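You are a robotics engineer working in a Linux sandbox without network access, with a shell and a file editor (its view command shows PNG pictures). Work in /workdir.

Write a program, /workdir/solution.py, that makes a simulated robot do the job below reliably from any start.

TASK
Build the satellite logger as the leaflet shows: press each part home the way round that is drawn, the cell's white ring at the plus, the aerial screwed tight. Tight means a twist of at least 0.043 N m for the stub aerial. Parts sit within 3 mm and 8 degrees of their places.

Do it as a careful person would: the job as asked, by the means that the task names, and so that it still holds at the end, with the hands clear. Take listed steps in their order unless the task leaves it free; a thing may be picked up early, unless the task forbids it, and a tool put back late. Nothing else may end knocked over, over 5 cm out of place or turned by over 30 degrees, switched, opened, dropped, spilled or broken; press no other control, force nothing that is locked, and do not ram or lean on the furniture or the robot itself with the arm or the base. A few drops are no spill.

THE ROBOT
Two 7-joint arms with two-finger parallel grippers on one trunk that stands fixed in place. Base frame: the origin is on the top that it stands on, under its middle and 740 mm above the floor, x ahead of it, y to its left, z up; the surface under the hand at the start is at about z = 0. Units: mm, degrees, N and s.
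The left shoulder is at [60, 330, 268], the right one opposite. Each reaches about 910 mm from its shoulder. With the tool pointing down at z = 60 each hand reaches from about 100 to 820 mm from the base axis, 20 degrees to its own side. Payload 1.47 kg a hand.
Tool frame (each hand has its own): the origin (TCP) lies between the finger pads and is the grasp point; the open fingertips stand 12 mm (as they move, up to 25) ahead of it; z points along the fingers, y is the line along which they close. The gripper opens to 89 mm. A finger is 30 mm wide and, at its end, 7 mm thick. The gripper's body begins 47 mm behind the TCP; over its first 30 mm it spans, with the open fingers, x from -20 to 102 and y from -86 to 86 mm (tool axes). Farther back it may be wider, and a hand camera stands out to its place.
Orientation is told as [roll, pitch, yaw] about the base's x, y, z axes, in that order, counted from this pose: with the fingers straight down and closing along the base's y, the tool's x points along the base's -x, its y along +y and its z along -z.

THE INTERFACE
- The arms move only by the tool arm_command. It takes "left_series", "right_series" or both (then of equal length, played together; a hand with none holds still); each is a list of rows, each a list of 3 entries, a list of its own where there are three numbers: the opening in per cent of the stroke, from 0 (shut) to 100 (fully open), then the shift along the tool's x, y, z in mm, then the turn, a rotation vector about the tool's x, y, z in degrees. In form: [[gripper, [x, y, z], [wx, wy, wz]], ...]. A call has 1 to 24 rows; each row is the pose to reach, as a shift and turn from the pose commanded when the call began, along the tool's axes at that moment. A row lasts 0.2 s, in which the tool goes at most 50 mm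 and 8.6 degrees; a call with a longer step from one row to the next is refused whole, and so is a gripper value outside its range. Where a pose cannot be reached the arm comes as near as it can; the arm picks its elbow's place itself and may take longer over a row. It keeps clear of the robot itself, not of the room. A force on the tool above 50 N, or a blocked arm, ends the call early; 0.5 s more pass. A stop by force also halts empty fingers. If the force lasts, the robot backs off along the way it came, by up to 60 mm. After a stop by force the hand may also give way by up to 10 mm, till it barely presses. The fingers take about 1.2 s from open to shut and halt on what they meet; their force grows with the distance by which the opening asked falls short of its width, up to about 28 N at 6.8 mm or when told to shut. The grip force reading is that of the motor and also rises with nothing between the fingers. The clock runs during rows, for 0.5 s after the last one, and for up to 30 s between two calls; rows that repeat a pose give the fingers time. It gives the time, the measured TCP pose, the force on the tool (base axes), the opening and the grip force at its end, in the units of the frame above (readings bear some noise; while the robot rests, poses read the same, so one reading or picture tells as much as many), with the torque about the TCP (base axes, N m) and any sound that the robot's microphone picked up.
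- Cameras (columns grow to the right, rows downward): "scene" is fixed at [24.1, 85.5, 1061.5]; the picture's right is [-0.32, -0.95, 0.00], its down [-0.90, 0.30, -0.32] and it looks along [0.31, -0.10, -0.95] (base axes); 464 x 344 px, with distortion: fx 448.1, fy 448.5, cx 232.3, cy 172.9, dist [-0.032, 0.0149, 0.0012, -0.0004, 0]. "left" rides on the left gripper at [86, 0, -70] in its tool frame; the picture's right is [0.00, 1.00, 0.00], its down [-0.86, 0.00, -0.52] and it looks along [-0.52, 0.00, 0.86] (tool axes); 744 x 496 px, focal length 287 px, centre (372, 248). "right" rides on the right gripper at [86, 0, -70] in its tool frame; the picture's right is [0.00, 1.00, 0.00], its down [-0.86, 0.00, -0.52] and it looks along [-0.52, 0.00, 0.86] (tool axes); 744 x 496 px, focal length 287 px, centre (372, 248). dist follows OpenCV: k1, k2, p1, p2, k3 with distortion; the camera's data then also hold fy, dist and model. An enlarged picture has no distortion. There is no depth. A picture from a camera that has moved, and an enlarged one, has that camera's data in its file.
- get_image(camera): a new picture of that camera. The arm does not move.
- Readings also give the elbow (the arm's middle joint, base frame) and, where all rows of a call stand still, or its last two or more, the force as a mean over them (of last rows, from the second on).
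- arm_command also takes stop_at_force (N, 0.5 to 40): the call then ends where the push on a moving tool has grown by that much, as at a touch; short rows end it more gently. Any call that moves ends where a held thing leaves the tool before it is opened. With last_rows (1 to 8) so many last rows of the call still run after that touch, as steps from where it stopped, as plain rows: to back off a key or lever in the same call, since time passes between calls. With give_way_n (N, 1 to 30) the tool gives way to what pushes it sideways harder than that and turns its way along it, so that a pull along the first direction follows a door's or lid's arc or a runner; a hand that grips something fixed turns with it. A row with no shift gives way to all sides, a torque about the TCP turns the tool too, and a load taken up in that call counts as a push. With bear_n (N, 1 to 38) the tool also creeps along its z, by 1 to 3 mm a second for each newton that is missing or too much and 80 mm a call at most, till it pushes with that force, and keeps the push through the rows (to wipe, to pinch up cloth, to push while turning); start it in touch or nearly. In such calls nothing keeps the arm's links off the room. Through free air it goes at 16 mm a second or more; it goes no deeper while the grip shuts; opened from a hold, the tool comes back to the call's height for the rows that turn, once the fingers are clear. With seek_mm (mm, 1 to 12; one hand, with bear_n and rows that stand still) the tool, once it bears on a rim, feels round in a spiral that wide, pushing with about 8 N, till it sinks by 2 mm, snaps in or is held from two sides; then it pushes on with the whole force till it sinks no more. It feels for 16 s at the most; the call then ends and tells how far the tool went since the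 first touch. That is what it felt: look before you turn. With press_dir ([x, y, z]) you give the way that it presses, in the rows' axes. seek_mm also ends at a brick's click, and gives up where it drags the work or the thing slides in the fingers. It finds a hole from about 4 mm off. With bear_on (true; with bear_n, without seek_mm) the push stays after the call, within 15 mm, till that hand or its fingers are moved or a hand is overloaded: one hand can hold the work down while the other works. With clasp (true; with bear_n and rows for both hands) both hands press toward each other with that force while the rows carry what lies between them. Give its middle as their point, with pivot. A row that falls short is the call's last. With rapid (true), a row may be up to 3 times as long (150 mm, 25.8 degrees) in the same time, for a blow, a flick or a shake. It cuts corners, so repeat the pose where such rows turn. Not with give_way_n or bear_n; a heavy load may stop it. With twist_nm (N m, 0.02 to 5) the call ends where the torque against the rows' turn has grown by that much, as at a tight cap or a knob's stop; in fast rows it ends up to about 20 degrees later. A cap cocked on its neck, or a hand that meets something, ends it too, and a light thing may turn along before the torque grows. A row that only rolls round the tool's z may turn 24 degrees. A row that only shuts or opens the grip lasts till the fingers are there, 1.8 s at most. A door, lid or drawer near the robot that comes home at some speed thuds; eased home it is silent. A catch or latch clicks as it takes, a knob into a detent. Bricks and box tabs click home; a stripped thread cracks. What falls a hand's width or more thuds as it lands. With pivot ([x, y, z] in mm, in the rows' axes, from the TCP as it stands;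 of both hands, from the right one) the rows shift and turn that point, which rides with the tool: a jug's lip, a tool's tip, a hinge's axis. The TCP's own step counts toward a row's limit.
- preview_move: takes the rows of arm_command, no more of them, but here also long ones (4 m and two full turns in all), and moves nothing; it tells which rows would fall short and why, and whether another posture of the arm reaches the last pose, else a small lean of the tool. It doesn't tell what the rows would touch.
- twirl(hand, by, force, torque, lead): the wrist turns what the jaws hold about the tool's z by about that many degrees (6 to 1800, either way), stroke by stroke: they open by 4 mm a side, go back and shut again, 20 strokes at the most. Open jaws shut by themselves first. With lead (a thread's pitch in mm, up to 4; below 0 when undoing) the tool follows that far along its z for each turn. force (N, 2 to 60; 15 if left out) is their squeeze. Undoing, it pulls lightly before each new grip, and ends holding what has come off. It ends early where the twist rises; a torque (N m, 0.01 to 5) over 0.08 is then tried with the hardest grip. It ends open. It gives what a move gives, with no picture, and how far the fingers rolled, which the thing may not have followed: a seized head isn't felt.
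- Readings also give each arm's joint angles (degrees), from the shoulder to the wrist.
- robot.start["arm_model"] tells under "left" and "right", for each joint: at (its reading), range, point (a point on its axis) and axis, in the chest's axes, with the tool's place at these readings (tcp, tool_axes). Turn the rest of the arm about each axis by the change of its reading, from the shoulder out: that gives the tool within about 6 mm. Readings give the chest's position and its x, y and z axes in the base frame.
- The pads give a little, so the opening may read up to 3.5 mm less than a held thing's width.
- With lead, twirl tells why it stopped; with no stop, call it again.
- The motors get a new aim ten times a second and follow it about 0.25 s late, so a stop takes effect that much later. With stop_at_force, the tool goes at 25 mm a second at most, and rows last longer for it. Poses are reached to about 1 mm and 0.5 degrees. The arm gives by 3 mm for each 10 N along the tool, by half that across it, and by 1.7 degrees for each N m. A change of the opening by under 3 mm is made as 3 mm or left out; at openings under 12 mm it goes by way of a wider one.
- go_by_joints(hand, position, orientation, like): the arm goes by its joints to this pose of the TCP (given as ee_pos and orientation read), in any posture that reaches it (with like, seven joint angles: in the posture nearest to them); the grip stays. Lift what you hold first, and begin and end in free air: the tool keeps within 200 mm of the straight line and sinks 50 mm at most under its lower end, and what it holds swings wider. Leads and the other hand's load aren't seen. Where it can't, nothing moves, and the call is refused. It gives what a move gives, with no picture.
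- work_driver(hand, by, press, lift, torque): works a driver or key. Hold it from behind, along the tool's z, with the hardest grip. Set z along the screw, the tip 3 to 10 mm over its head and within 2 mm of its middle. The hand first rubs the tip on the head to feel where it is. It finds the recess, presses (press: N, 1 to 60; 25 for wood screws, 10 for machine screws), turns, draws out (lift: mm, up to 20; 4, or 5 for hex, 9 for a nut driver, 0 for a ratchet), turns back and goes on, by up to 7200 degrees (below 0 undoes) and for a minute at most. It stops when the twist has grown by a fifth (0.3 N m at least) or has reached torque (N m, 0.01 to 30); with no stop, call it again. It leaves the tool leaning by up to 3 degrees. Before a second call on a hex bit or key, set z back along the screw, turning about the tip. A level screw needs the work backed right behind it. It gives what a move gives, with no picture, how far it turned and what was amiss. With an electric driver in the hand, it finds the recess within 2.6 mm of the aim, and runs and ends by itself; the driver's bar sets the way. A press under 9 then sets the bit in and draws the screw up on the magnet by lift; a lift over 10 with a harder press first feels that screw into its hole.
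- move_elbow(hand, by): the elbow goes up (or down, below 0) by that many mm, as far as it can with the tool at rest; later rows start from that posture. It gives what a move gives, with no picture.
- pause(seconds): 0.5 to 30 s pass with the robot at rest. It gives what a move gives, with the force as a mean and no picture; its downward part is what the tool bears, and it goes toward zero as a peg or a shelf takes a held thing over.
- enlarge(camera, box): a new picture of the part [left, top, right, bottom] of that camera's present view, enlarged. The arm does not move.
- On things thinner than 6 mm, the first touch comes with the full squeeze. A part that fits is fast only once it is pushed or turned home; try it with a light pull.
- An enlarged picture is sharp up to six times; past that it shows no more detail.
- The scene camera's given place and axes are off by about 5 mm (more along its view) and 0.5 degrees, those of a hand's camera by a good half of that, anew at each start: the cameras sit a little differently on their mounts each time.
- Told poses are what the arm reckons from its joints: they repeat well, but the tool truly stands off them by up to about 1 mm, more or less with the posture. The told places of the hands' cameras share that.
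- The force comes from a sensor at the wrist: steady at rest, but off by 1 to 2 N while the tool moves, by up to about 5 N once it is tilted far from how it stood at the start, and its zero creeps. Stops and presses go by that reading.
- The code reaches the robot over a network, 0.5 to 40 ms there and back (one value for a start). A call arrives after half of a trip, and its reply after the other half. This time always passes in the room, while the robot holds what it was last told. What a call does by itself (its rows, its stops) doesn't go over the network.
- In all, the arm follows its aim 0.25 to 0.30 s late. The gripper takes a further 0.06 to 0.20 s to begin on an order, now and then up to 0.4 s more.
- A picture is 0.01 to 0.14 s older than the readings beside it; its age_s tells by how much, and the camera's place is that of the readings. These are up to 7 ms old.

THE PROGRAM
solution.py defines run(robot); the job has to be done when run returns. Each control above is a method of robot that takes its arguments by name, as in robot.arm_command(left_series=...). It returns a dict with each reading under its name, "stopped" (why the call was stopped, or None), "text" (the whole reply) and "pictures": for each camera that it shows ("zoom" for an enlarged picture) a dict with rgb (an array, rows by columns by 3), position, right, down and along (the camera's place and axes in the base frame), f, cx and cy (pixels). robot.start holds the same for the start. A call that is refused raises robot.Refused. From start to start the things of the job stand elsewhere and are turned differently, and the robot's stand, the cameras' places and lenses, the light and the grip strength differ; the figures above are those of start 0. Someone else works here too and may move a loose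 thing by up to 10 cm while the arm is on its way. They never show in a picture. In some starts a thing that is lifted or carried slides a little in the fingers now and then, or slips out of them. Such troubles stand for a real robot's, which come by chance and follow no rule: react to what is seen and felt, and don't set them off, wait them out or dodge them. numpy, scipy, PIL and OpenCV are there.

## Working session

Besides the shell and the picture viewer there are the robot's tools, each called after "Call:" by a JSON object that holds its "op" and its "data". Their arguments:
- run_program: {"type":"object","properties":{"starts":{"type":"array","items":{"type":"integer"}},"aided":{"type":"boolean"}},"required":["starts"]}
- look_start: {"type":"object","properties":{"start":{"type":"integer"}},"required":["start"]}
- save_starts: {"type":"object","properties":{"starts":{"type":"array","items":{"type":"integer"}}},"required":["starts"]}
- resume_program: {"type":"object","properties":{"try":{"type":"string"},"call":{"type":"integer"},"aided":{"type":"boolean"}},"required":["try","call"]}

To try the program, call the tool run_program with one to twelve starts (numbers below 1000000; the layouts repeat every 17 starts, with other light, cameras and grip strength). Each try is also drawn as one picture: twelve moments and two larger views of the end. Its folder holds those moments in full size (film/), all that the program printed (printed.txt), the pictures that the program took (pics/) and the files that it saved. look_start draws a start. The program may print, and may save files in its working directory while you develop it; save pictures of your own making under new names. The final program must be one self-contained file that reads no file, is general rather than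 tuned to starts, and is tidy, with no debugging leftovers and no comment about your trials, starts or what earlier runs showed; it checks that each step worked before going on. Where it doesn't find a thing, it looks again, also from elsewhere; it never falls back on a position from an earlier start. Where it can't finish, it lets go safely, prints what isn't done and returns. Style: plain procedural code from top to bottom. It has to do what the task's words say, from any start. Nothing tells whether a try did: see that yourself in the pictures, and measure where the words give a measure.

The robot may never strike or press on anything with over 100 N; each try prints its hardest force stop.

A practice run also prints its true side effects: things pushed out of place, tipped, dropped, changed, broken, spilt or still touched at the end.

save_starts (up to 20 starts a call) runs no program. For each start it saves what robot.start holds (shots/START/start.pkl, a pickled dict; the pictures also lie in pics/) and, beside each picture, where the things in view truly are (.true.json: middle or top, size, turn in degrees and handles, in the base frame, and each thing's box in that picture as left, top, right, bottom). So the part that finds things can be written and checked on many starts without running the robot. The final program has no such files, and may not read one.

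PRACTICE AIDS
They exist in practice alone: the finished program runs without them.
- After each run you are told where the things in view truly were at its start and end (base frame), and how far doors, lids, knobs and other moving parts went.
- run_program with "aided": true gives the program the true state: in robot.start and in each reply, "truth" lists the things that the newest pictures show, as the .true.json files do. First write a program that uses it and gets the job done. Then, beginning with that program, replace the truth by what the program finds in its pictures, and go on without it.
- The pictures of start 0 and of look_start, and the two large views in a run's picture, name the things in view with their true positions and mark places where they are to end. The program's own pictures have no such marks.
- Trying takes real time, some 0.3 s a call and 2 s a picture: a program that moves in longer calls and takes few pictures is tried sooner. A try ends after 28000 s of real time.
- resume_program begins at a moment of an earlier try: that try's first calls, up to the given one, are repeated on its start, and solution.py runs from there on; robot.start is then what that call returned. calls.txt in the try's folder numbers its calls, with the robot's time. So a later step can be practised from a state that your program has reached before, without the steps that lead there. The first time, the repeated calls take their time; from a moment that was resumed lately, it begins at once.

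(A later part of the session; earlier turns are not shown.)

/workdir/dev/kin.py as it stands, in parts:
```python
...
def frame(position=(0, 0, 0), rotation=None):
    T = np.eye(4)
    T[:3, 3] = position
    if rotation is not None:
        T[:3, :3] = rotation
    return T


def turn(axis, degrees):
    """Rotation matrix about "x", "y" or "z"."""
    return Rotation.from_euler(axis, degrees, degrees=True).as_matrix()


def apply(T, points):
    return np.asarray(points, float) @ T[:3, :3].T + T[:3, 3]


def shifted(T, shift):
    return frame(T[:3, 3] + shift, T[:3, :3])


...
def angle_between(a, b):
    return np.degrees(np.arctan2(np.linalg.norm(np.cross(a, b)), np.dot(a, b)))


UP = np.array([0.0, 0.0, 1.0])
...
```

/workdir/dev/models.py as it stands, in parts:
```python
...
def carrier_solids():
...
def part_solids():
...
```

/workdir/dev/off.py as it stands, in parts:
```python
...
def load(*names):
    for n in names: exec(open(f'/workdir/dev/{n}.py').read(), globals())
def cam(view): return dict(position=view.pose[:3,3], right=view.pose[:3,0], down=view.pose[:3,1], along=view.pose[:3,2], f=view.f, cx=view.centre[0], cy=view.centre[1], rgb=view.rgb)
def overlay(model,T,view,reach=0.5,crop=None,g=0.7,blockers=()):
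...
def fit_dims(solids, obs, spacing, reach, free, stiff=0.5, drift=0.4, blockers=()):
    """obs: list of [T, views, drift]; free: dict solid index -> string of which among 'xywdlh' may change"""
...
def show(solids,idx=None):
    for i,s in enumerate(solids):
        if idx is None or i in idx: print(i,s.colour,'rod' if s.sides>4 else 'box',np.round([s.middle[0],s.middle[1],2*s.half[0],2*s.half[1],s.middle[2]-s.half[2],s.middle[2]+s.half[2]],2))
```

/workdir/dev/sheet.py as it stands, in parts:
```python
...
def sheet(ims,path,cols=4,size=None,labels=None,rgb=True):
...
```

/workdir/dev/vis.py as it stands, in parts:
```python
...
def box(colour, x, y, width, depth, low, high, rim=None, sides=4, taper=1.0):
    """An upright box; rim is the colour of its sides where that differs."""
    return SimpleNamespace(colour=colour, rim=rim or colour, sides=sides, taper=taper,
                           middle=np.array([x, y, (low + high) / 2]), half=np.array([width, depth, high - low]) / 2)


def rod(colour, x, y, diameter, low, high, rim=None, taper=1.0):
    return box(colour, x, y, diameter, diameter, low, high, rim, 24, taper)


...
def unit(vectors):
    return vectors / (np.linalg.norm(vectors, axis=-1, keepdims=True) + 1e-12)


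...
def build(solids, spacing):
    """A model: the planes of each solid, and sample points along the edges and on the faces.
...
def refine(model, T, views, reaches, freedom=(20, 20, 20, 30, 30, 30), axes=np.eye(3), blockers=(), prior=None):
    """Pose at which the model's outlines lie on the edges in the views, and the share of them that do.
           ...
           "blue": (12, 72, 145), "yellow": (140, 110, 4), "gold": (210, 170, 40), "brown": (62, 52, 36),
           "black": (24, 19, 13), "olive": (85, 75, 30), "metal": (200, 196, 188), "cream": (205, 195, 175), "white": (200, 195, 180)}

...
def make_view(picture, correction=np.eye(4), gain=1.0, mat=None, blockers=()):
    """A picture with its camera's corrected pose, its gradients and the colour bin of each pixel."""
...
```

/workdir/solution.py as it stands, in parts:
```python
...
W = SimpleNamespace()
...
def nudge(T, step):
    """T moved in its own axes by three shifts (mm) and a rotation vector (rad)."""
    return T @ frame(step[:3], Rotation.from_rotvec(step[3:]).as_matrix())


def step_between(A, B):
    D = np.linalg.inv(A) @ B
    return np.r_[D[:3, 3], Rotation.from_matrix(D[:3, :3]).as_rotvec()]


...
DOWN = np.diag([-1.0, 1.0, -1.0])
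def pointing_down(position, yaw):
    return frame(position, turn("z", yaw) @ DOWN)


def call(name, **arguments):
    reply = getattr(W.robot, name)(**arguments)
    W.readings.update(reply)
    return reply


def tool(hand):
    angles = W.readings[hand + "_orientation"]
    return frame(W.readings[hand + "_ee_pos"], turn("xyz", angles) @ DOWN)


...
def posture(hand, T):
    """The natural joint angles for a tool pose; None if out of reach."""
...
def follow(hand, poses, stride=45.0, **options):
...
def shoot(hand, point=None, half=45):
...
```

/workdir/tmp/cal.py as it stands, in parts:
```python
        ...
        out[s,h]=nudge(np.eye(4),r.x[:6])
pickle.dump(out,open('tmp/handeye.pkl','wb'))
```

View /workdir/tmp/a.png

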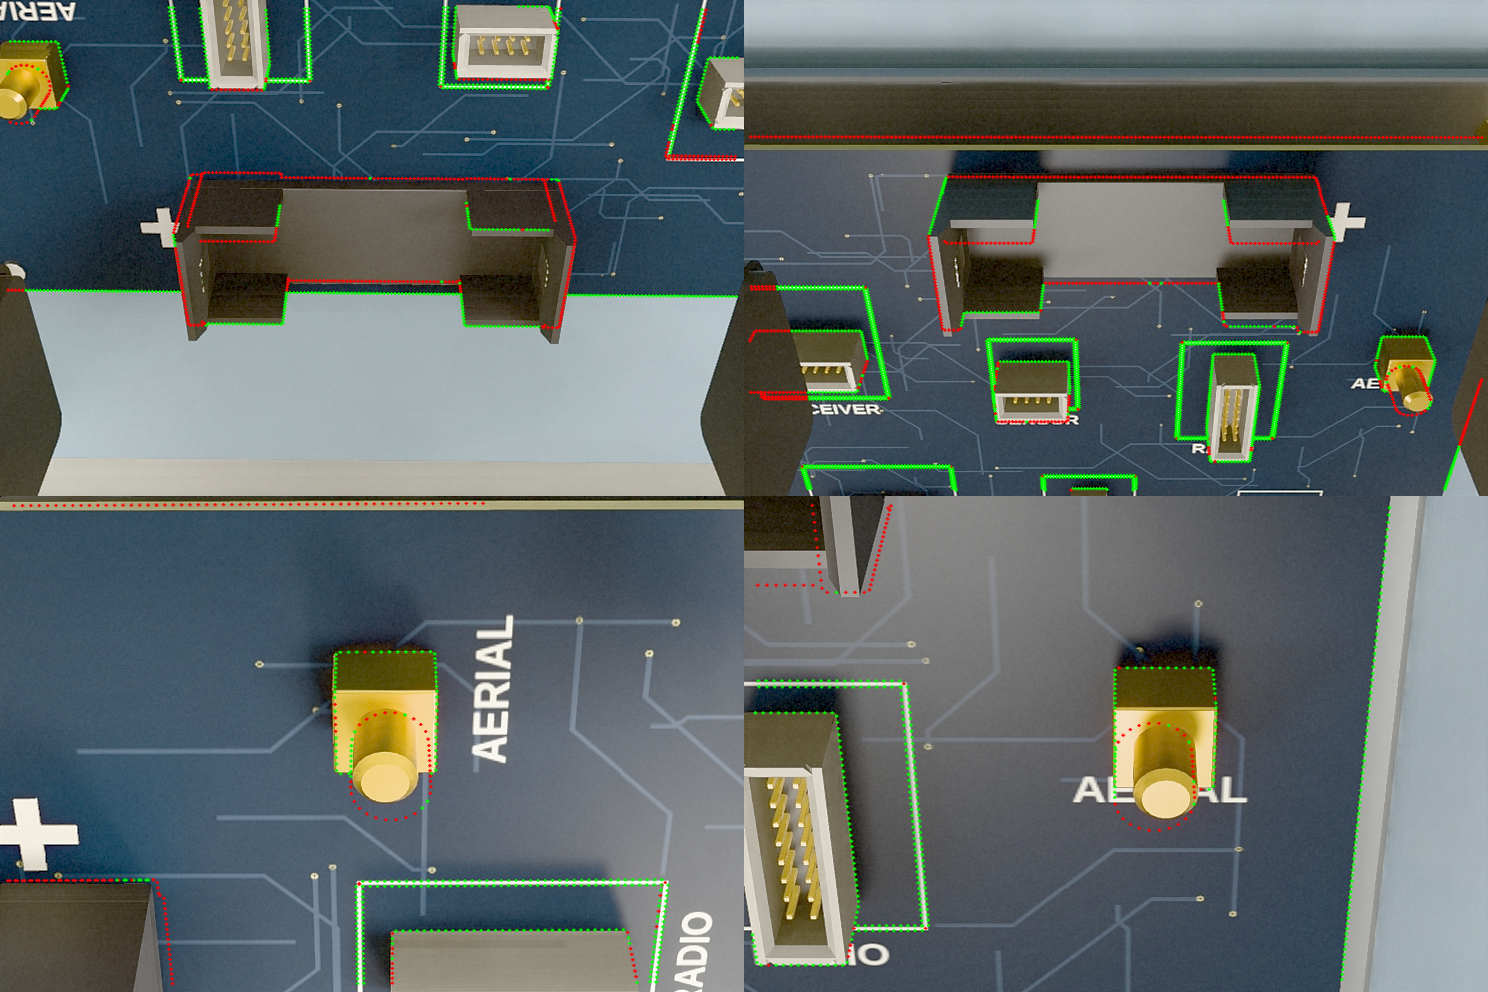

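```bash
cd /workdir && cat > tmp/r3.py <<'EOF'
exec(open('dev/off.py').read()); load('kin','vis','models','data')
things,out=pickle.load(open('runs/012_start0/round.pkl','rb'))
S=carrier_solids(); m=build(S[:43],2.0); obs=[]
C=frame([309.2,-68.5,31.5],turn('z',-90.15))
for n,ps in out[:2]:
    for p in ps:
        v=mv(0,p); T,sh=refine(m,C,[v],(1.5,1,0.6,0.6),freedom=(1,1,1,.2,.2,.2)); obs.append((T,v))
def tri(*L):
    A=0;b=0
    for k,u,w in L:
        T,v=obs[k]; P=np.linalg.inv(T)@v.pose; d=unit(P[:3,:3]@[u-v.centre[0],w-v.centre[1],v.f]); M=np.eye(3)-np.outer(d,d); A=A+M; b=b+M@P[:3,3]
    return np.linalg.solve(A,b)
for n,a,b in (('+x outer -y',(172,241),(1320,335)),('+x outer +y',(189,341),(1337,236)),('+x inner +y',(197,341),(1327,236)),('-x outer -y',(576,240),(944,335)),('-x outer +y',(560,343),(929,237)),('-x inner +y',(552,343),(939,237)),
  ('side +x -y outer',(277,231),(1225,318)),('side +y outer',(284,324),(1229,221)),('side +y inner',(284,320),(1229,227)),('side -x +y',(464,325),(1034,221)),('floor -y',(283,189),(1219,277))):
    print(n,tri((0,*a),(2,b[0]-744,b[1])))
print('post',tri((5,385,778-496),(6,1166-744,798-496)))
EOF
python3 tmp/r3.py
cat > tmp/r4.py <<'EOF'
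exec(open('dev/off.py').read()); load('kin','vis','models','data')
things,out=pickle.load(open('runs/012_start0/round.pkl','rb'))
res=pickle.load(open('tmp/p5_0.pkl','rb'))+pickle.load(open('tmp/p5_1.pkl','rb'))
PS=part_solids()
free={'receiver':{0:'wd',2:'ywdh',3:'ywdh'},'controller':{0:'wdl',2:'ywdh'},'radio':{0:'wdl',1:'wdl',2:'ywdh'},'sensor':{0:'wdl'},'display':{0:'wdl',2:'ywdh'},
 'memory':{0:'wdl',1:'wdl',2:'ywdh',3:'ywdh'},'charger':{0:'wdl',2:'ywdh',3:'xywdh'},'knob':{0:'wl',1:'w'},'encoder':{0:'wdl',1:'wdl',2:'wdh',3:'wh',4:'wh',5:'ywdh'},
 'terminal':{0:'wdh',1:'wdl'},'cell':{0:'wl',1:'wh'},'aerial':{1:'w',2:'wh'}}
ims=[]
for n in (sys.argv[1:] or free):
    S=PS[n]; m=build(S,0.8); obs=[]
    def add(T0,V,fr):
        T,sh=refine(m,T0,V,(2,1.5,1.5,1,1,0.6),freedom=fr); obs.append([T,V])
    for s,nn,t,T in res:
        if nn!=n: continue
        V=[mv(s,p) for tt,ps in DATA[s]['close'] if tt['centre']==t['centre'] for p in ps]
        if t['tilt']==0 and n!='cell':
            T=frame(np.r_[t['centre'][:2],t['foot_top_z'][0]+(8 if n not in('knob','aerial') else 0)],turn('z',t['yaw']))
            if s==0:
                for nm,ps in out:
                    if nm==t['name']: V+=[mv(0,p) for p in ps]
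            add(T,V,(2,2,1,.3,.3,2))
        elif n in('encoder','terminal','cell') or (n,s) in(('memory',1),('radio',2),('receiver',7)):
            if s==0 and n=='terminal' and t['centre'][0]>400: V+=[mv(0,p) for p in out[10][1]]
            add(shifted(T,[0,0,1.5]),V,(2,2,2,4,4,4))
    for it in range(8): fit_dims(S,obs,0.8,0.9 if it<4 else 0.5,free[n],drift=0.2)
    print(n); show(S,free[n]); m=build(S,0.8)
    print('  low',np.round([apply(o[0],m.hull)[:,2].min() for o in obs],1),'tilt',np.round([angle_between(o[0][:3,2],UP) for o in obs]))
    o=max(obs,key=lambda o:len(o[1])); ims.append(overlay(m,shifted(o[0],o[2][-1]),o[1][-1],crop=np.ptp(m.hull,axis=0).max()*0.65+3))
sheet(ims,'tmp/a.png',4)
EOF
time python3 tmp/r4.py
```

```text
+x outer -y [78.44 46.58 18.7 ]
+x outer +y [78.12 71.77 18.96]
+x inner +y [76.45 71.73 18.94]
-x outer -y [ 5.77 45.95 18.2 ]
-x outer +y [ 5.8  71.33 18.93]
-x inner +y [ 7.47 71.31 18.94]
side +x -y outer [60.21 47.24 14.93]
side +y outer [59.73 71.44 14.54]
side +y inner [59.73 70.17 14.71]
side -x +y [24.05 71.33 14.49]
floor -y [60.27 46.72  2.92]
post [104.08  20.98  14.07]
receiver
0 cream box [ 0.    0.   28.01 34.04  0.    1.6 ]
2 black box [ 0.    2.   21.53 21.97  1.6   5.43]
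3 black box [ 0.    2.17 18.57 18.97  4.    7.94]
  low [7.8 0.5 0.7 7.7 0.6 8.8] tilt [30.  1.  0.  0.  0.  0.]
controller
0 teal box [ 0.    0.   20.87 52.05  0.4   1.6 ]
2 metal box [ 0.   24.14  8.14  6.68  1.6   4.56]
  low [-0.5 -1.   7.9 -0.7] tilt [0. 3. 0. 2.]
radio
0 red box [ 0.    0.   21.98 31.96 -0.02  1.6 ]
1 black box [ 0.  0.  6. 23. -8.  0.]
2 metal box [ 0.    4.52 15.96 17.96  1.6   4.49]
  low [ 8.2  7.9  8.2  0.5  9.1  8.1  8.3 12.5] tilt [ 0. 44.  1.  1.  0.  0.  0.  0.]
sensor
0 brown box [ 0.    0.   17.76 21.98  0.01  1.6 ]
  low [12.  12.1 12.3 12.5 13.  12.4 12.7 12.6] tilt [0. 1. 0. 0. 1. 1. 0. 1.]
display
0 blue box [ 0.   0.  35.  33.4  1.   1.6]
2 black box [ 0.   -0.45 34.07 23.5   1.6   3.4 ]
  low [11.4 11.2 11.3 11.7 11.5 11.3 11.2 11. ] tilt [0. 2. 1. 2. 2. 0. 1. 2.]
memory
0 purple box [ 0.    0.   24.01 30.03 -0.04  1.6 ]
1 black box [ 0.    0.   18.19  5.01 -7.32  0.  ]
2 metal box [ 0.    5.04 14.92 14.91  1.6   3.55]
3 black box [ 0.   -6.99  6.02  3.45  1.6   2.84]
  low [0.7 8.7 8.5 8.6 3.6 8.4] tilt [ 0.  0.  1.  1. 47.  0.]
charger
0 teal box [ 0.    0.   19.69 24.28 -0.26  1.6 ]
2 metal box [ 0.   -9.23  6.23  5.71  1.6   4.13]
3 black box [4.3  4.7  3.58 4.96 1.6  2.96]
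  low [8.4 8.2 8.4 0.6 8.3] tilt [0. 1. 1. 1. 2.]
knob
0 mirror rod [ 0.    0.   15.39 15.39  0.09 15.9 ]
1 black rod [ 0.    0.   13.62 13.62 15.9  16.  ]
  low [ 7.7 -0.8  7.9  8.1  6.9] tilt [1. 1. 0. 1. 1.]
encoder
0 yellow box [ 0.    0.   21.98 29.93 -0.05  1.6 ]
1 black box [ 0.    0.    4.88 17.21 -8.36  0.  ]
2 metal box [ 0.    0.   11.79 12.9   1.6   7.43]
3 metal rod [ 0.    0.    9.61  9.61  8.   11.2 ]
4 metal rod [ 0.    0.    6.03  6.03 11.   23.71]
5 black box [ 0.   10.55 12.81  4.73  1.6   5.49]
  low [ 7.2 -0.6  7.2  7.8  0.2  0.8  7.1] tilt [111. 112. 112. 112.  44.   0. 112.]
terminal
0 green box [ 0.    0.   16.88 12.72  0.   12.82]
1 green box [ 0.    0.   15.03  7.96 -7.5   0.  ]
  low [ 7.8  7.8  8.1  7.3  7.9 -0.5  8.1  7.4  8.6  6.1  7.1  7.2  7.6  7.4 -1. ] tilt [91. 87. 89. 91. 89. 89. 88. 91. 90. 90. 90. 91. 90. 91. 90.]
cell
0 purple rod [  0.     0.    18.46  18.46 -32.28  24.5 ]
1 cream rod [ 0.    0.   18.49 18.49 24.5  31.63]
  low [ 6.7 11.4  6.9  7.2  7.5 10.9  7.6  3.2] tilt [91. 90. 90. 90. 90. 90. 90. 97.]
aerial
1 black rod [ 0.    0.   11.61 11.61  7.   23.  ]
2 black rod [ 0.    0.   12.57 12.57 23.   51.09]
  low [9.3 9.8 9.3 9.8 9.  8.9 8.8 8. ] tilt [0. 0. 0. 0. 1. 0. 0. 0.]
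real	0m20.753s
user	0m25.872s
sys	0m0.820s
```

View /workdir/tmp/a.png

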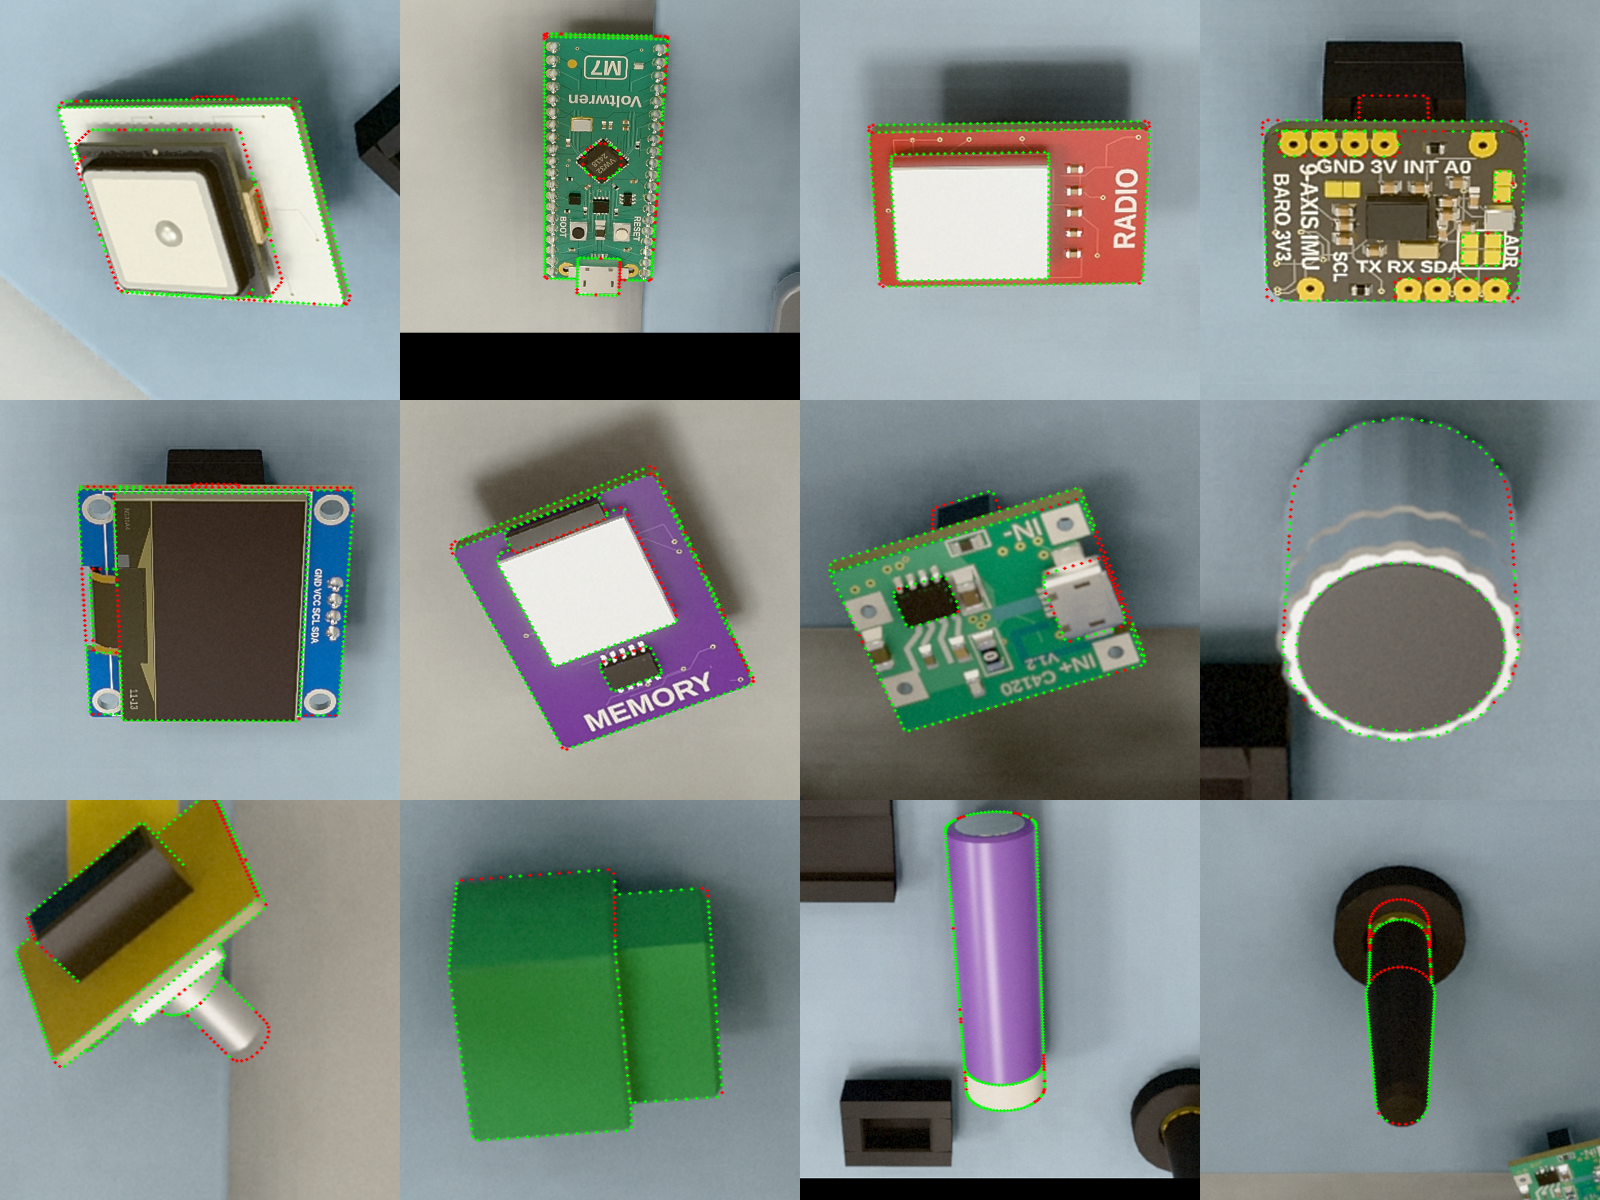

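```bash
cd /workdir && cat > dev/models.py <<'EOF'


# ---------------------------------------------------------------- the kit

MAT_SIZE = (280, 780)
MAT_TOP = 8.0
BOARD_TOP = 31.5
SOCKET_TOP = 9.1
# module: its place on the carrier, the size of its circuit board and the size of its socket
MODULES = {"receiver": (-30, 23, 28, 34, 23.8, 9.4), "controller": (-82, 25, 21, 52, 9.4, 44.2),
           "radio": (66, 7, 22, 32, 9.4, 26.4), "sensor": (20, 13, 17.8, 22, 16.2, 9.4),
           "display": (-22, -39, 35.3, 33.4, 28.9, 9.4), "memory": (-82, -43, 24, 30, 21.3, 9.4),
           "charger": (82, -45, 19.7, 24.3, 18.7, 9.4), "encoder": (32, -41, 22, 30, 9.4, 21.3)}


def carrier_solids():
    solids = [box("navy", 0, 0, 250, 158, -1.6, -0.03, "olive")]
    for x, y, width, depth, socket_width, socket_depth in MODULES.values():
        width, depth = np.ceil([width, depth]) + 1.7
        solids.append(box("white", x, y, socket_width, socket_depth, 0, SOCKET_TOP))
        for s in (-0.5, 0.5):
            solids += [box("silk", x + s * width, y, 0.7, depth, -0.03, 0.03), box("silk", x, y + s * depth, width, 0.7, -0.03, 0.03)]
    solids += [box("green", x, 65, 19.5, 12.7, 0, SOCKET_TOP) for x in (-112, -66)]
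    solids += [box("gold", 104, 21, 9.8, 9.8, 0, 7), rod("gold", 104, 21, 6.4, 7, 13.5), box("grey", 42, 59, 72.6, 25, 0, 2.5)]
    for s in (-1, 1):
        solids.append(box("grey", 42 + 35.4 * s, 59, 1.8, 25, 2.5, 19))
        solids += [box("grey", 42 + 26.2 * s, 59 + y, 16.6, 1.5, 2.5, 14.7) for y in (-11.7, 11.7)]
    return solids


def module_solids(name, colour, fittings, thickness=1.6):
    _, _, width, depth, socket_width, socket_depth = MODULES[name]
    return [box(colour, 0, 0, width, depth, 0, thickness, "olive"),
            box("black", 0, 0, socket_width - 4.2, socket_depth - 4.2, -8.3, 0)] + fittings


def part_solids():
    return {
        "terminal": [box("green", 0, 0, 16.9, 12.8, 0, 12.9), box("green", 0, 0, 15.1, 8, -7.5, 0)],
        "cell": [rod("purple", 0, 0, 18.4, -32.2, 24.5), rod("cream", 0, 0, 18.4, 24.5, 31.8)],
        "receiver": module_solids("receiver", "cream", [
            box("black", 0, 2, 22, 22, 1.6, 4, "mirror"), box("cream", 0, 2, 18, 18, 4, 8, "black")]),
        "controller": module_solids("controller", "teal", [
            box("metal", 0, 24.1, 8.2, 6.7, 1.1, 4), rod("black", 0, -1.7, 7, 1.1, 2)], 1.1),
        "radio": module_solids("radio", "red", [box("metal", 0, 4.5, 16, 18, 1.6, 4.5, "red")]),
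        "sensor": module_solids("sensor", "brown", [
            box("gold", 7.6, 5.2, 2.4, 10, 1.6, 1.7), box("gold", -7.6, -4.6, 2.4, 10, 1.6, 1.7),
            box("gold", 3.2, 7.7, 3.4, 3.4, 1.6, 1.7), box("gold", -3.4, 9.3, 3, 1.5, 1.6, 1.7),
            box("gold", -3, -4.3, 1.5, 3, 1.6, 1.7)]),
        "display": module_solids("display", "blue", [
            box("black", 0, -0.6, 34.2, 23.5, 0.9, 2.7), box("olive", 0.3, -14, 12.5, 3.4, 0.9, 1.5)], 0.9),
        "memory": module_solids("memory", "purple", [
            box("metal", 0, 5, 15, 15, 1.6, 3.6, "purple"), box("black", 0, -7, 6, 3.5, 1.6, 2.8),
            box("black", 0, 13.7, 11, 2.4, 1.6, 2.8)]),
        "charger": module_solids("charger", "teal", [
            box("metal", 0, -9.2, 6.6, 5.7, 1.6, 4.2), box("black", 4.3, 4.7, 3.6, 5, 1.6, 3)]),
        "encoder": module_solids("encoder", "yellow", [
            box("metal", 0, 0, 12, 13, 1.6, 7.6), rod("metal", 0, 0, 9.5, 7.6, 11), rod("metal", 0, 0, 6, 11, 23),
            box("black", 0, 10.5, 13, 4.8, 1.6, 5.5)]),
        "knob": [rod("mirror", 0, 0, 15.5, 0, 15.9), rod("black", 0, 0, 13.6, 15.9, 16)],
        "aerial": [rod("gold", 0, 0, 12, 0, 8), rod("black", 0, 0, 12, 8, 26), rod("black", 0, 0, 12, 26, 52.5, taper=0.65)]}
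EOF
python3 - <<'EOF'
s=open('/workdir/dev/vis.py').read()
s=s.replace('"olive": (85, 75, 30),','"olive": (85, 75, 30), "grey": (55, 48, 42),')
open('/workdir/dev/vis.py','w').write(s)
EOF
cat > dev/t7.py <<'EOF'
import pickle
def gj(h,T):
    o=Rotation.from_matrix(T[:3,:3]@DOWN).as_euler('xyz',degrees=True)
    return call('go_by_joints',hand=h,position=T[:3,3].tolist(),orientation=o.tolist(),like=posture(h,T).tolist())
def grip(h,w):
    W.grip[h]=w/0.888; return call('arm_command',**{h+'_series':[[W.grip[h],[0,0,0],[0,0,0]]]*2})
def still(h,n=3,**o): return call('arm_command',**{h+'_series':[[W.grip[h],[0,0,0],[0,0,0]]]*n},**o)
def st(h): return 'p %s f %s w %.1f'%(np.round(tool(h)[:3,3],1),W.readings[h+'_wrist_force'],W.readings[h+'_width'])
def tip(w): return 12.6+np.sqrt(55**2-(w/2-8.9)**2)-42.04
def settle(h,T):
    follow(h,[T])
    for i in range(5):
        e=T[:3,3]-tool(h)[:3,3]
        if np.linalg.norm(e)<0.35: break
        follow(h,[frame(tool(h)[:3,3]+e*0.6,tool(h)[:3,:3])])
def extra(r): return r['text'].split('\n')[0][:200]+' | '+' '.join(l for l in r['text'].split('\n') if 'sound' in l or 'hear' in l)
HE={'left':nudge(np.eye(4),np.array(@L@)),'right':nudge(np.eye(4),np.array(@R@))}
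def run(robot):
    W.robot=robot; W.readings=dict(robot.start); W.grip={'left':100,'right':100}
    things=robot.start['truth']; out=[]; PS=part_solids(); CM=build(carrier_solids(),1.0)
    C=frame([309.2,-68.5,31.5],turn('z',-90.15)); mat=frame([338,-68,0])
    gj('right',pointing_down([290,-480,300],-90)); h='left'
    def view(p,half,bl=()):
        pic=shoot(h,p,half); out.append(pic); return make_view(pic,HE[h],np.array([1.14,1.16,1.19]),mat,bl)
    for n,yaw,off in (('radio',90,0),('sensor',0,1.0),('display',0,2.0),('memory',0,3)):
        t=[t for t in things if n in t['name']][0]; m=build(PS[n],0.7)
        P=frame(np.r_[t['centre'][:2],t['foot_top_z'][0]+8.3],turn('z',t['yaw'])); w=MODULES[n][2 if yaw else 3]
        Gs=[pointing_down([0,0,tip(w)-4.5],y) for y in (yaw,yaw+180)]; S=C@frame([*MODULES[n][:2],9.1])
        G=min(Gs,key=lambda G:max(abs(posture(h,P@G)[6]),abs(posture(h,S@G)[6])))
        grip(h,w+10); gj(h,shifted(P@G,[0,0,100])); follow(h,[shifted(P@G,[0,0,30])])
        P2,sh=refine(m,P,[view(P[:3,3],30)],(2,2,1.5,1,0.6),freedom=(2,2,0.3,0.3,0.3,2)); print(n,'pre',step_between(P,P2)*[1,1,1,57,57,57],sh); P=P2
        settle(h,shifted(P@G,[0,0,8])); print(follow(h,[P@G],stride=4,stop_at_force=6)); grip(h,0); print(st(h))
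        H=np.linalg.inv(tool(h))@P; follow(h,[shifted(tool(h),[0,0,90])]); gj(h,shifted(S@G,[0,0,70])); follow(h,[shifted(S@G,[0,0,16])])
        wd=W.readings[h+'_width']; F=build([box('black',0,s*(wd/2+6.5),31,13,tip(wd)-39,tip(wd)) for s in (-1,1)],5)
        v=view(apply(S,[0,0,10]),45,[(F,tool(h))]); P0=tool(h)@H
        P,sh=refine(m,P0,[v],(2,1.5,1,0.6,0.6),freedom=(3,1,3,2,8,2),axes=tool(h)[:3,:3]); print(' hand',step_between(P0,P)*[1,1,1,57,57,57],sh)
        C2,sh=refine(CM,C,[v],(1.5,1,0.6,0.6),freedom=(1,1,1,.1,.1,.1),blockers=[(m,P)]); S2=C2@frame([*MODULES[n][:2],9.1]); print(' seat',step_between(S,S2)*[1,1,1,57,57,57],sh)
        goal=S2@frame([off*0.7,off*0.7,0])@np.linalg.inv(P)@tool(h); settle(h,shifted(goal,[0,0,10.5])); print(' goal',goal[:3,3],st(h))
        r=call('arm_command',**{h+'_series':[[0,[0,0,z],[0,0,0]] for z in np.arange(0.7,14,0.7)]},stop_at_force=4); print(' touch',st(h),extra(r))
        r=still(h,6,bear_n=20,seek_mm=3); print(' seek',st(h),extra(r))
        r=still(h,10,bear_n=36); print(' bear',st(h),extra(r))
        if n=='radio': print(r['text'])
        still(h); print(' rest',st(h))
        for k in range(3): follow(h,[shifted(tool(h),[0,0,1])]); still(h); print('  up',st(h))
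        grip(h,w+8); follow(h,[shifted(tool(h),[0,0,20])]); v=view(S[:3,3],40)
        C2,sh=refine(CM,C,[v],(1.5,1,0.6,0.6),freedom=(1,1,1,.1,.1,.1),blockers=[(m,S2)]); S2=C2@frame([*MODULES[n][:2],9.1])
        P,sh=refine(m,S2,[v],(2,1.5,1,0.6,0.6),freedom=(1,1,3,2,2,2)); print(' end',step_between(S2,P)*[1,1,1,57,57,57],sh)
        follow(h,[shifted(tool(h),[0,0,60])])
    pickle.dump(out,open('ins.pkl','wb'))
EOF
cat > tmp/mk7.py <<'EOF'
exec(open('dev/off.py').read()); load('kin')
HE=pickle.load(open('tmp/handeye.pkl','rb'))
s=''.join(open(f'dev/{n}.py').read() for n in ('kin','mot0','vis','models',sys.argv[1]))
for k,h in (('@L@','left'),('@R@','right')): s=s.replace(k,str(step_between(np.eye(4),HE[0,h]).tolist()))
open('solution.py','w').write(s+"\nnp.set_printoptions(suppress=True,precision=2)\n")
EOF
python3 tmp/mk7.py t7
```

```text
(no output)
```

Call:
{"op": "run_program", "data": {"starts": [0], "aided": true}}

```text
start 0: the program ran to its end; ended at 192 s after 139 calls; force stops 0; side effects: none; picture: runs/013_start0/film.png
truly, at the start (base frame, mm): carrier board middle [308.0, -68.0, 29.0], turned -90.0 degrees; logger controller middle [189.0, 85.0, 6.0], turned 179.0 degrees; logger display middle [253.0, 177.0, 18.0], turned -90.0 degrees; satellite receiver middle [202.0, 298.0, 16.0], turned -24.0 degrees; motion sensor middle [333.0, 107.0, 18.0], turned -90.0 degrees; memory module middle [149.0, -5.0, 6.0], turned -66.0 degrees; radio module middle [272.0, 291.0, 15.0], turned 1.0 degrees; charging module middle [363.0, -449.0, 14.0], turned 110.0 degrees; menu encoder middle [206.0, -354.0, 16.0], turned 129.0 degrees; screw terminal middle [447.0, -216.0, 15.0], turned -85.0 degrees; screw terminal middle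 [233.0, -256.0, 15.0], turned 12.0 degrees; menu knob middle [278.0, -327.0, 16.0], turned 32.0 degrees; stub aerial middle [323.0, -383.0, 36.0], turned -90.0 degrees; logger cell middle [367.0, -337.0, 17.0], turned -177.0 degrees; logger work board middle [338.0, -68.0, 9.0], turned -90.0 degrees; leaflet middle [608.0, -62.0, 133.0], turned -89.0 degrees
truly, at the end (base frame, mm): carrier board middle [309.0, -69.0, 29.0], turned -90.0 degrees; logger controller middle [189.0, 85.0, 6.0], turned 179.0 degrees; logger display middle [271.0, -47.0, 39.0], turned -89.0 degrees; motion sensor middle [323.0, -89.0, 39.0], turned -90.0 degrees; memory module middle [267.0, 13.0, 40.0], turned -90.0 degrees; radio module middle [317.0, -135.0, 40.0], turned -90.0 degrees; charging module middle [364.0, -450.0, 14.0], turned 110.0 degrees; menu encoder middle [206.0, -355.0, 16.0], turned 130.0 degrees; screw terminal middle [448.0, -217.0, 15.0], turned -85.0 degrees; screw terminal middle [233.0, -256.0, 15.0], turned 12.0 degrees; menu knob middle [279.0, -328.0, 16.0], turned 32.0 degrees; stub aerial middle [324.0, -384.0, 36.0], turned -90.0 degrees; logger cell middle [367.0, -327.0, 17.0], turned -177.0 degrees; logger work board middle [339.0, -69.0, 9.0], turned -90.0 degrees; blue work t-shirt middle [351.0, -577.0, 44.0], its own corners (two of the hem, then the upper outer ends) [[343.0, -483.0, 3.0], [370.0, -588.0, 2.0], [222.0, -496.0, 12.0], [410.0, -508.0, 1.0]], the middle of its top edge [319.0, -687.0, 5.0], 12% lying open; leaflet middle [608.0, -62.0, 133.0], turned -89.0 degrees
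2   1.61 -0.2  -1.99  0.26] 0.9113315392511447
sensor pre [ 1.16  0.19 -0.02 -0.01  0.02 -0.31] 0.7926198852737206
None
p [333.2 105.5  41.6] f [-0.1, 0.3, 0.5] w 22.1
 hand [-0.27  0.46 -1.18 -0.32  0.78  0.02] 0.6554607442891092
 seat [ 1.08  0.22  0.16 -0.07  0.02 -0.02] 0.654924123982436
 goal [322.51 -90.61  63.26] p [322.3 -90.7  73.7] f [-0.1, 0.0, 0.2] w 22.1
 touch p [321.8 -89.1  70.1] f [-1.9, 3.4, 2.4] w 22.1 t: 70.4 | 
 seek p [319.7 -88.   66.5] f [-0.6, -0.1, 0.3] w 22.1 t: 86.4 | 
 bear p [320.6 -90.4  58.9] f [-11.7, 15.4, 35.5] w 21.4 t: 88.9 | heard: snap
 rest p [320.6 -90.4  58.9] f [-11.6, 15.3, 35.6] w 21.4
  up p [320.7 -90.5  58.9] f [-11.2, 14.4, 33.7] w 21.4
  up p [320.8 -90.6  58.9] f [-10.6, 13.4, 31.6] w 21.4
  up p [320.8 -90.6  58.9] f [-9.9, 12.6, 29.5] w 21.4
 end [-0.06 -0.18  1.28  2.07  0.29  0.11] 0.7721480650733418
display pre [ 1.24  0.74 -0.02 -0.1  -0.03 -0.07] 0.8606658265578849
None
p [253.8 175.6  40.6] f [-1.1, 0.5, 0.4] w 33.3
 hand [-0.6   0.33 -1.02  0.4   0.8   0.01] 0.5761998800383868
 seat [ 1.54  0.16 -0.08 -0.04  0.03 -0.01] 0.9197909816500481
 goal [271.67 -49.83  61.87] p [271.9 -49.6  71.6] f [0.0, 0.2, 0.4] w 33.3
 touch p [271.9 -49.6  69.3] f [0.0, 0.1, 0.4] w 33.3 t: 121.6 | 
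 seek p [270.  -47.3  65.4] f [-0.3, 0.7, 0.6] w 33.3 t: 134.4 | 
 bear p [270.2 -49.7  57.1] f [-9.1, 13.0, 33.5] w 33.3 t: 136.9 | heard: snap
 rest p [270.2 -49.7  57.1] f [-9.1, 12.9, 33.4] w 33.3
  up p [270.3 -49.8  57.1] f [-7.2, 10.3, 30.6] w 33.3
  up p [270.3 -49.8  57. ] f [-6.7, 9.3, 28.2] w 33.3
  up p [270.3 -49.8  57. ] f [-6.1, 8.7, 25.9] w 33.3
 end [-0.01  0.2   1.06  0.27  0.71  0.76] 0.5967727577712009
memory pre [ 0.55 -0.32  0.06 -0.06  0.06 -0.39] 0.8923407762721108
None
p [149.4  -5.4  28.6] f [-0.1, 0.3, 0.7] w 30.0
 hand [-0.08  0.82 -0.51 -0.72  0.35 -0.09] 0.8015746405009959
 seat [ 1.38  0.15  0.17 -0.01  0.02  0.01] 0.9712435854897798
 goal [268.08  10.22  61.52] p [268.1  11.2  72.1] f [0.0, 0.2, 0.1] w 30.0
 touch p [268.4  11.1  69.4] f [-0.1, 0.4, 0.5] w 30.0 t: 167.9 | 
 seek p [265.3  12.7  66.4] f [-0.3, 0.1, 0.6] w 30.0 t: 179.2 | 
 bear p [265.7  11.4  59.9] f [-9.7, 12.0, 34.4] w 29.7 t: 181.8 | heard: snap
 rest p [265.7  11.4  59.8] f [-9.6, 11.9, 34.3] w 29.7
  up p [265.8  11.3  59.8] f [-9.0, 11.0, 32.1] w 29.7
  up p [265.8  11.3  59.8] f [-8.4, 10.1, 29.7] w 29.7
  up p [265.8  11.2  59.8] f [-7.9, 9.0, 27.0] w 29.7
 end [-0.08 -0.01  1.37  1.17  0.52 -0.03] 0.7834511791385514
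```

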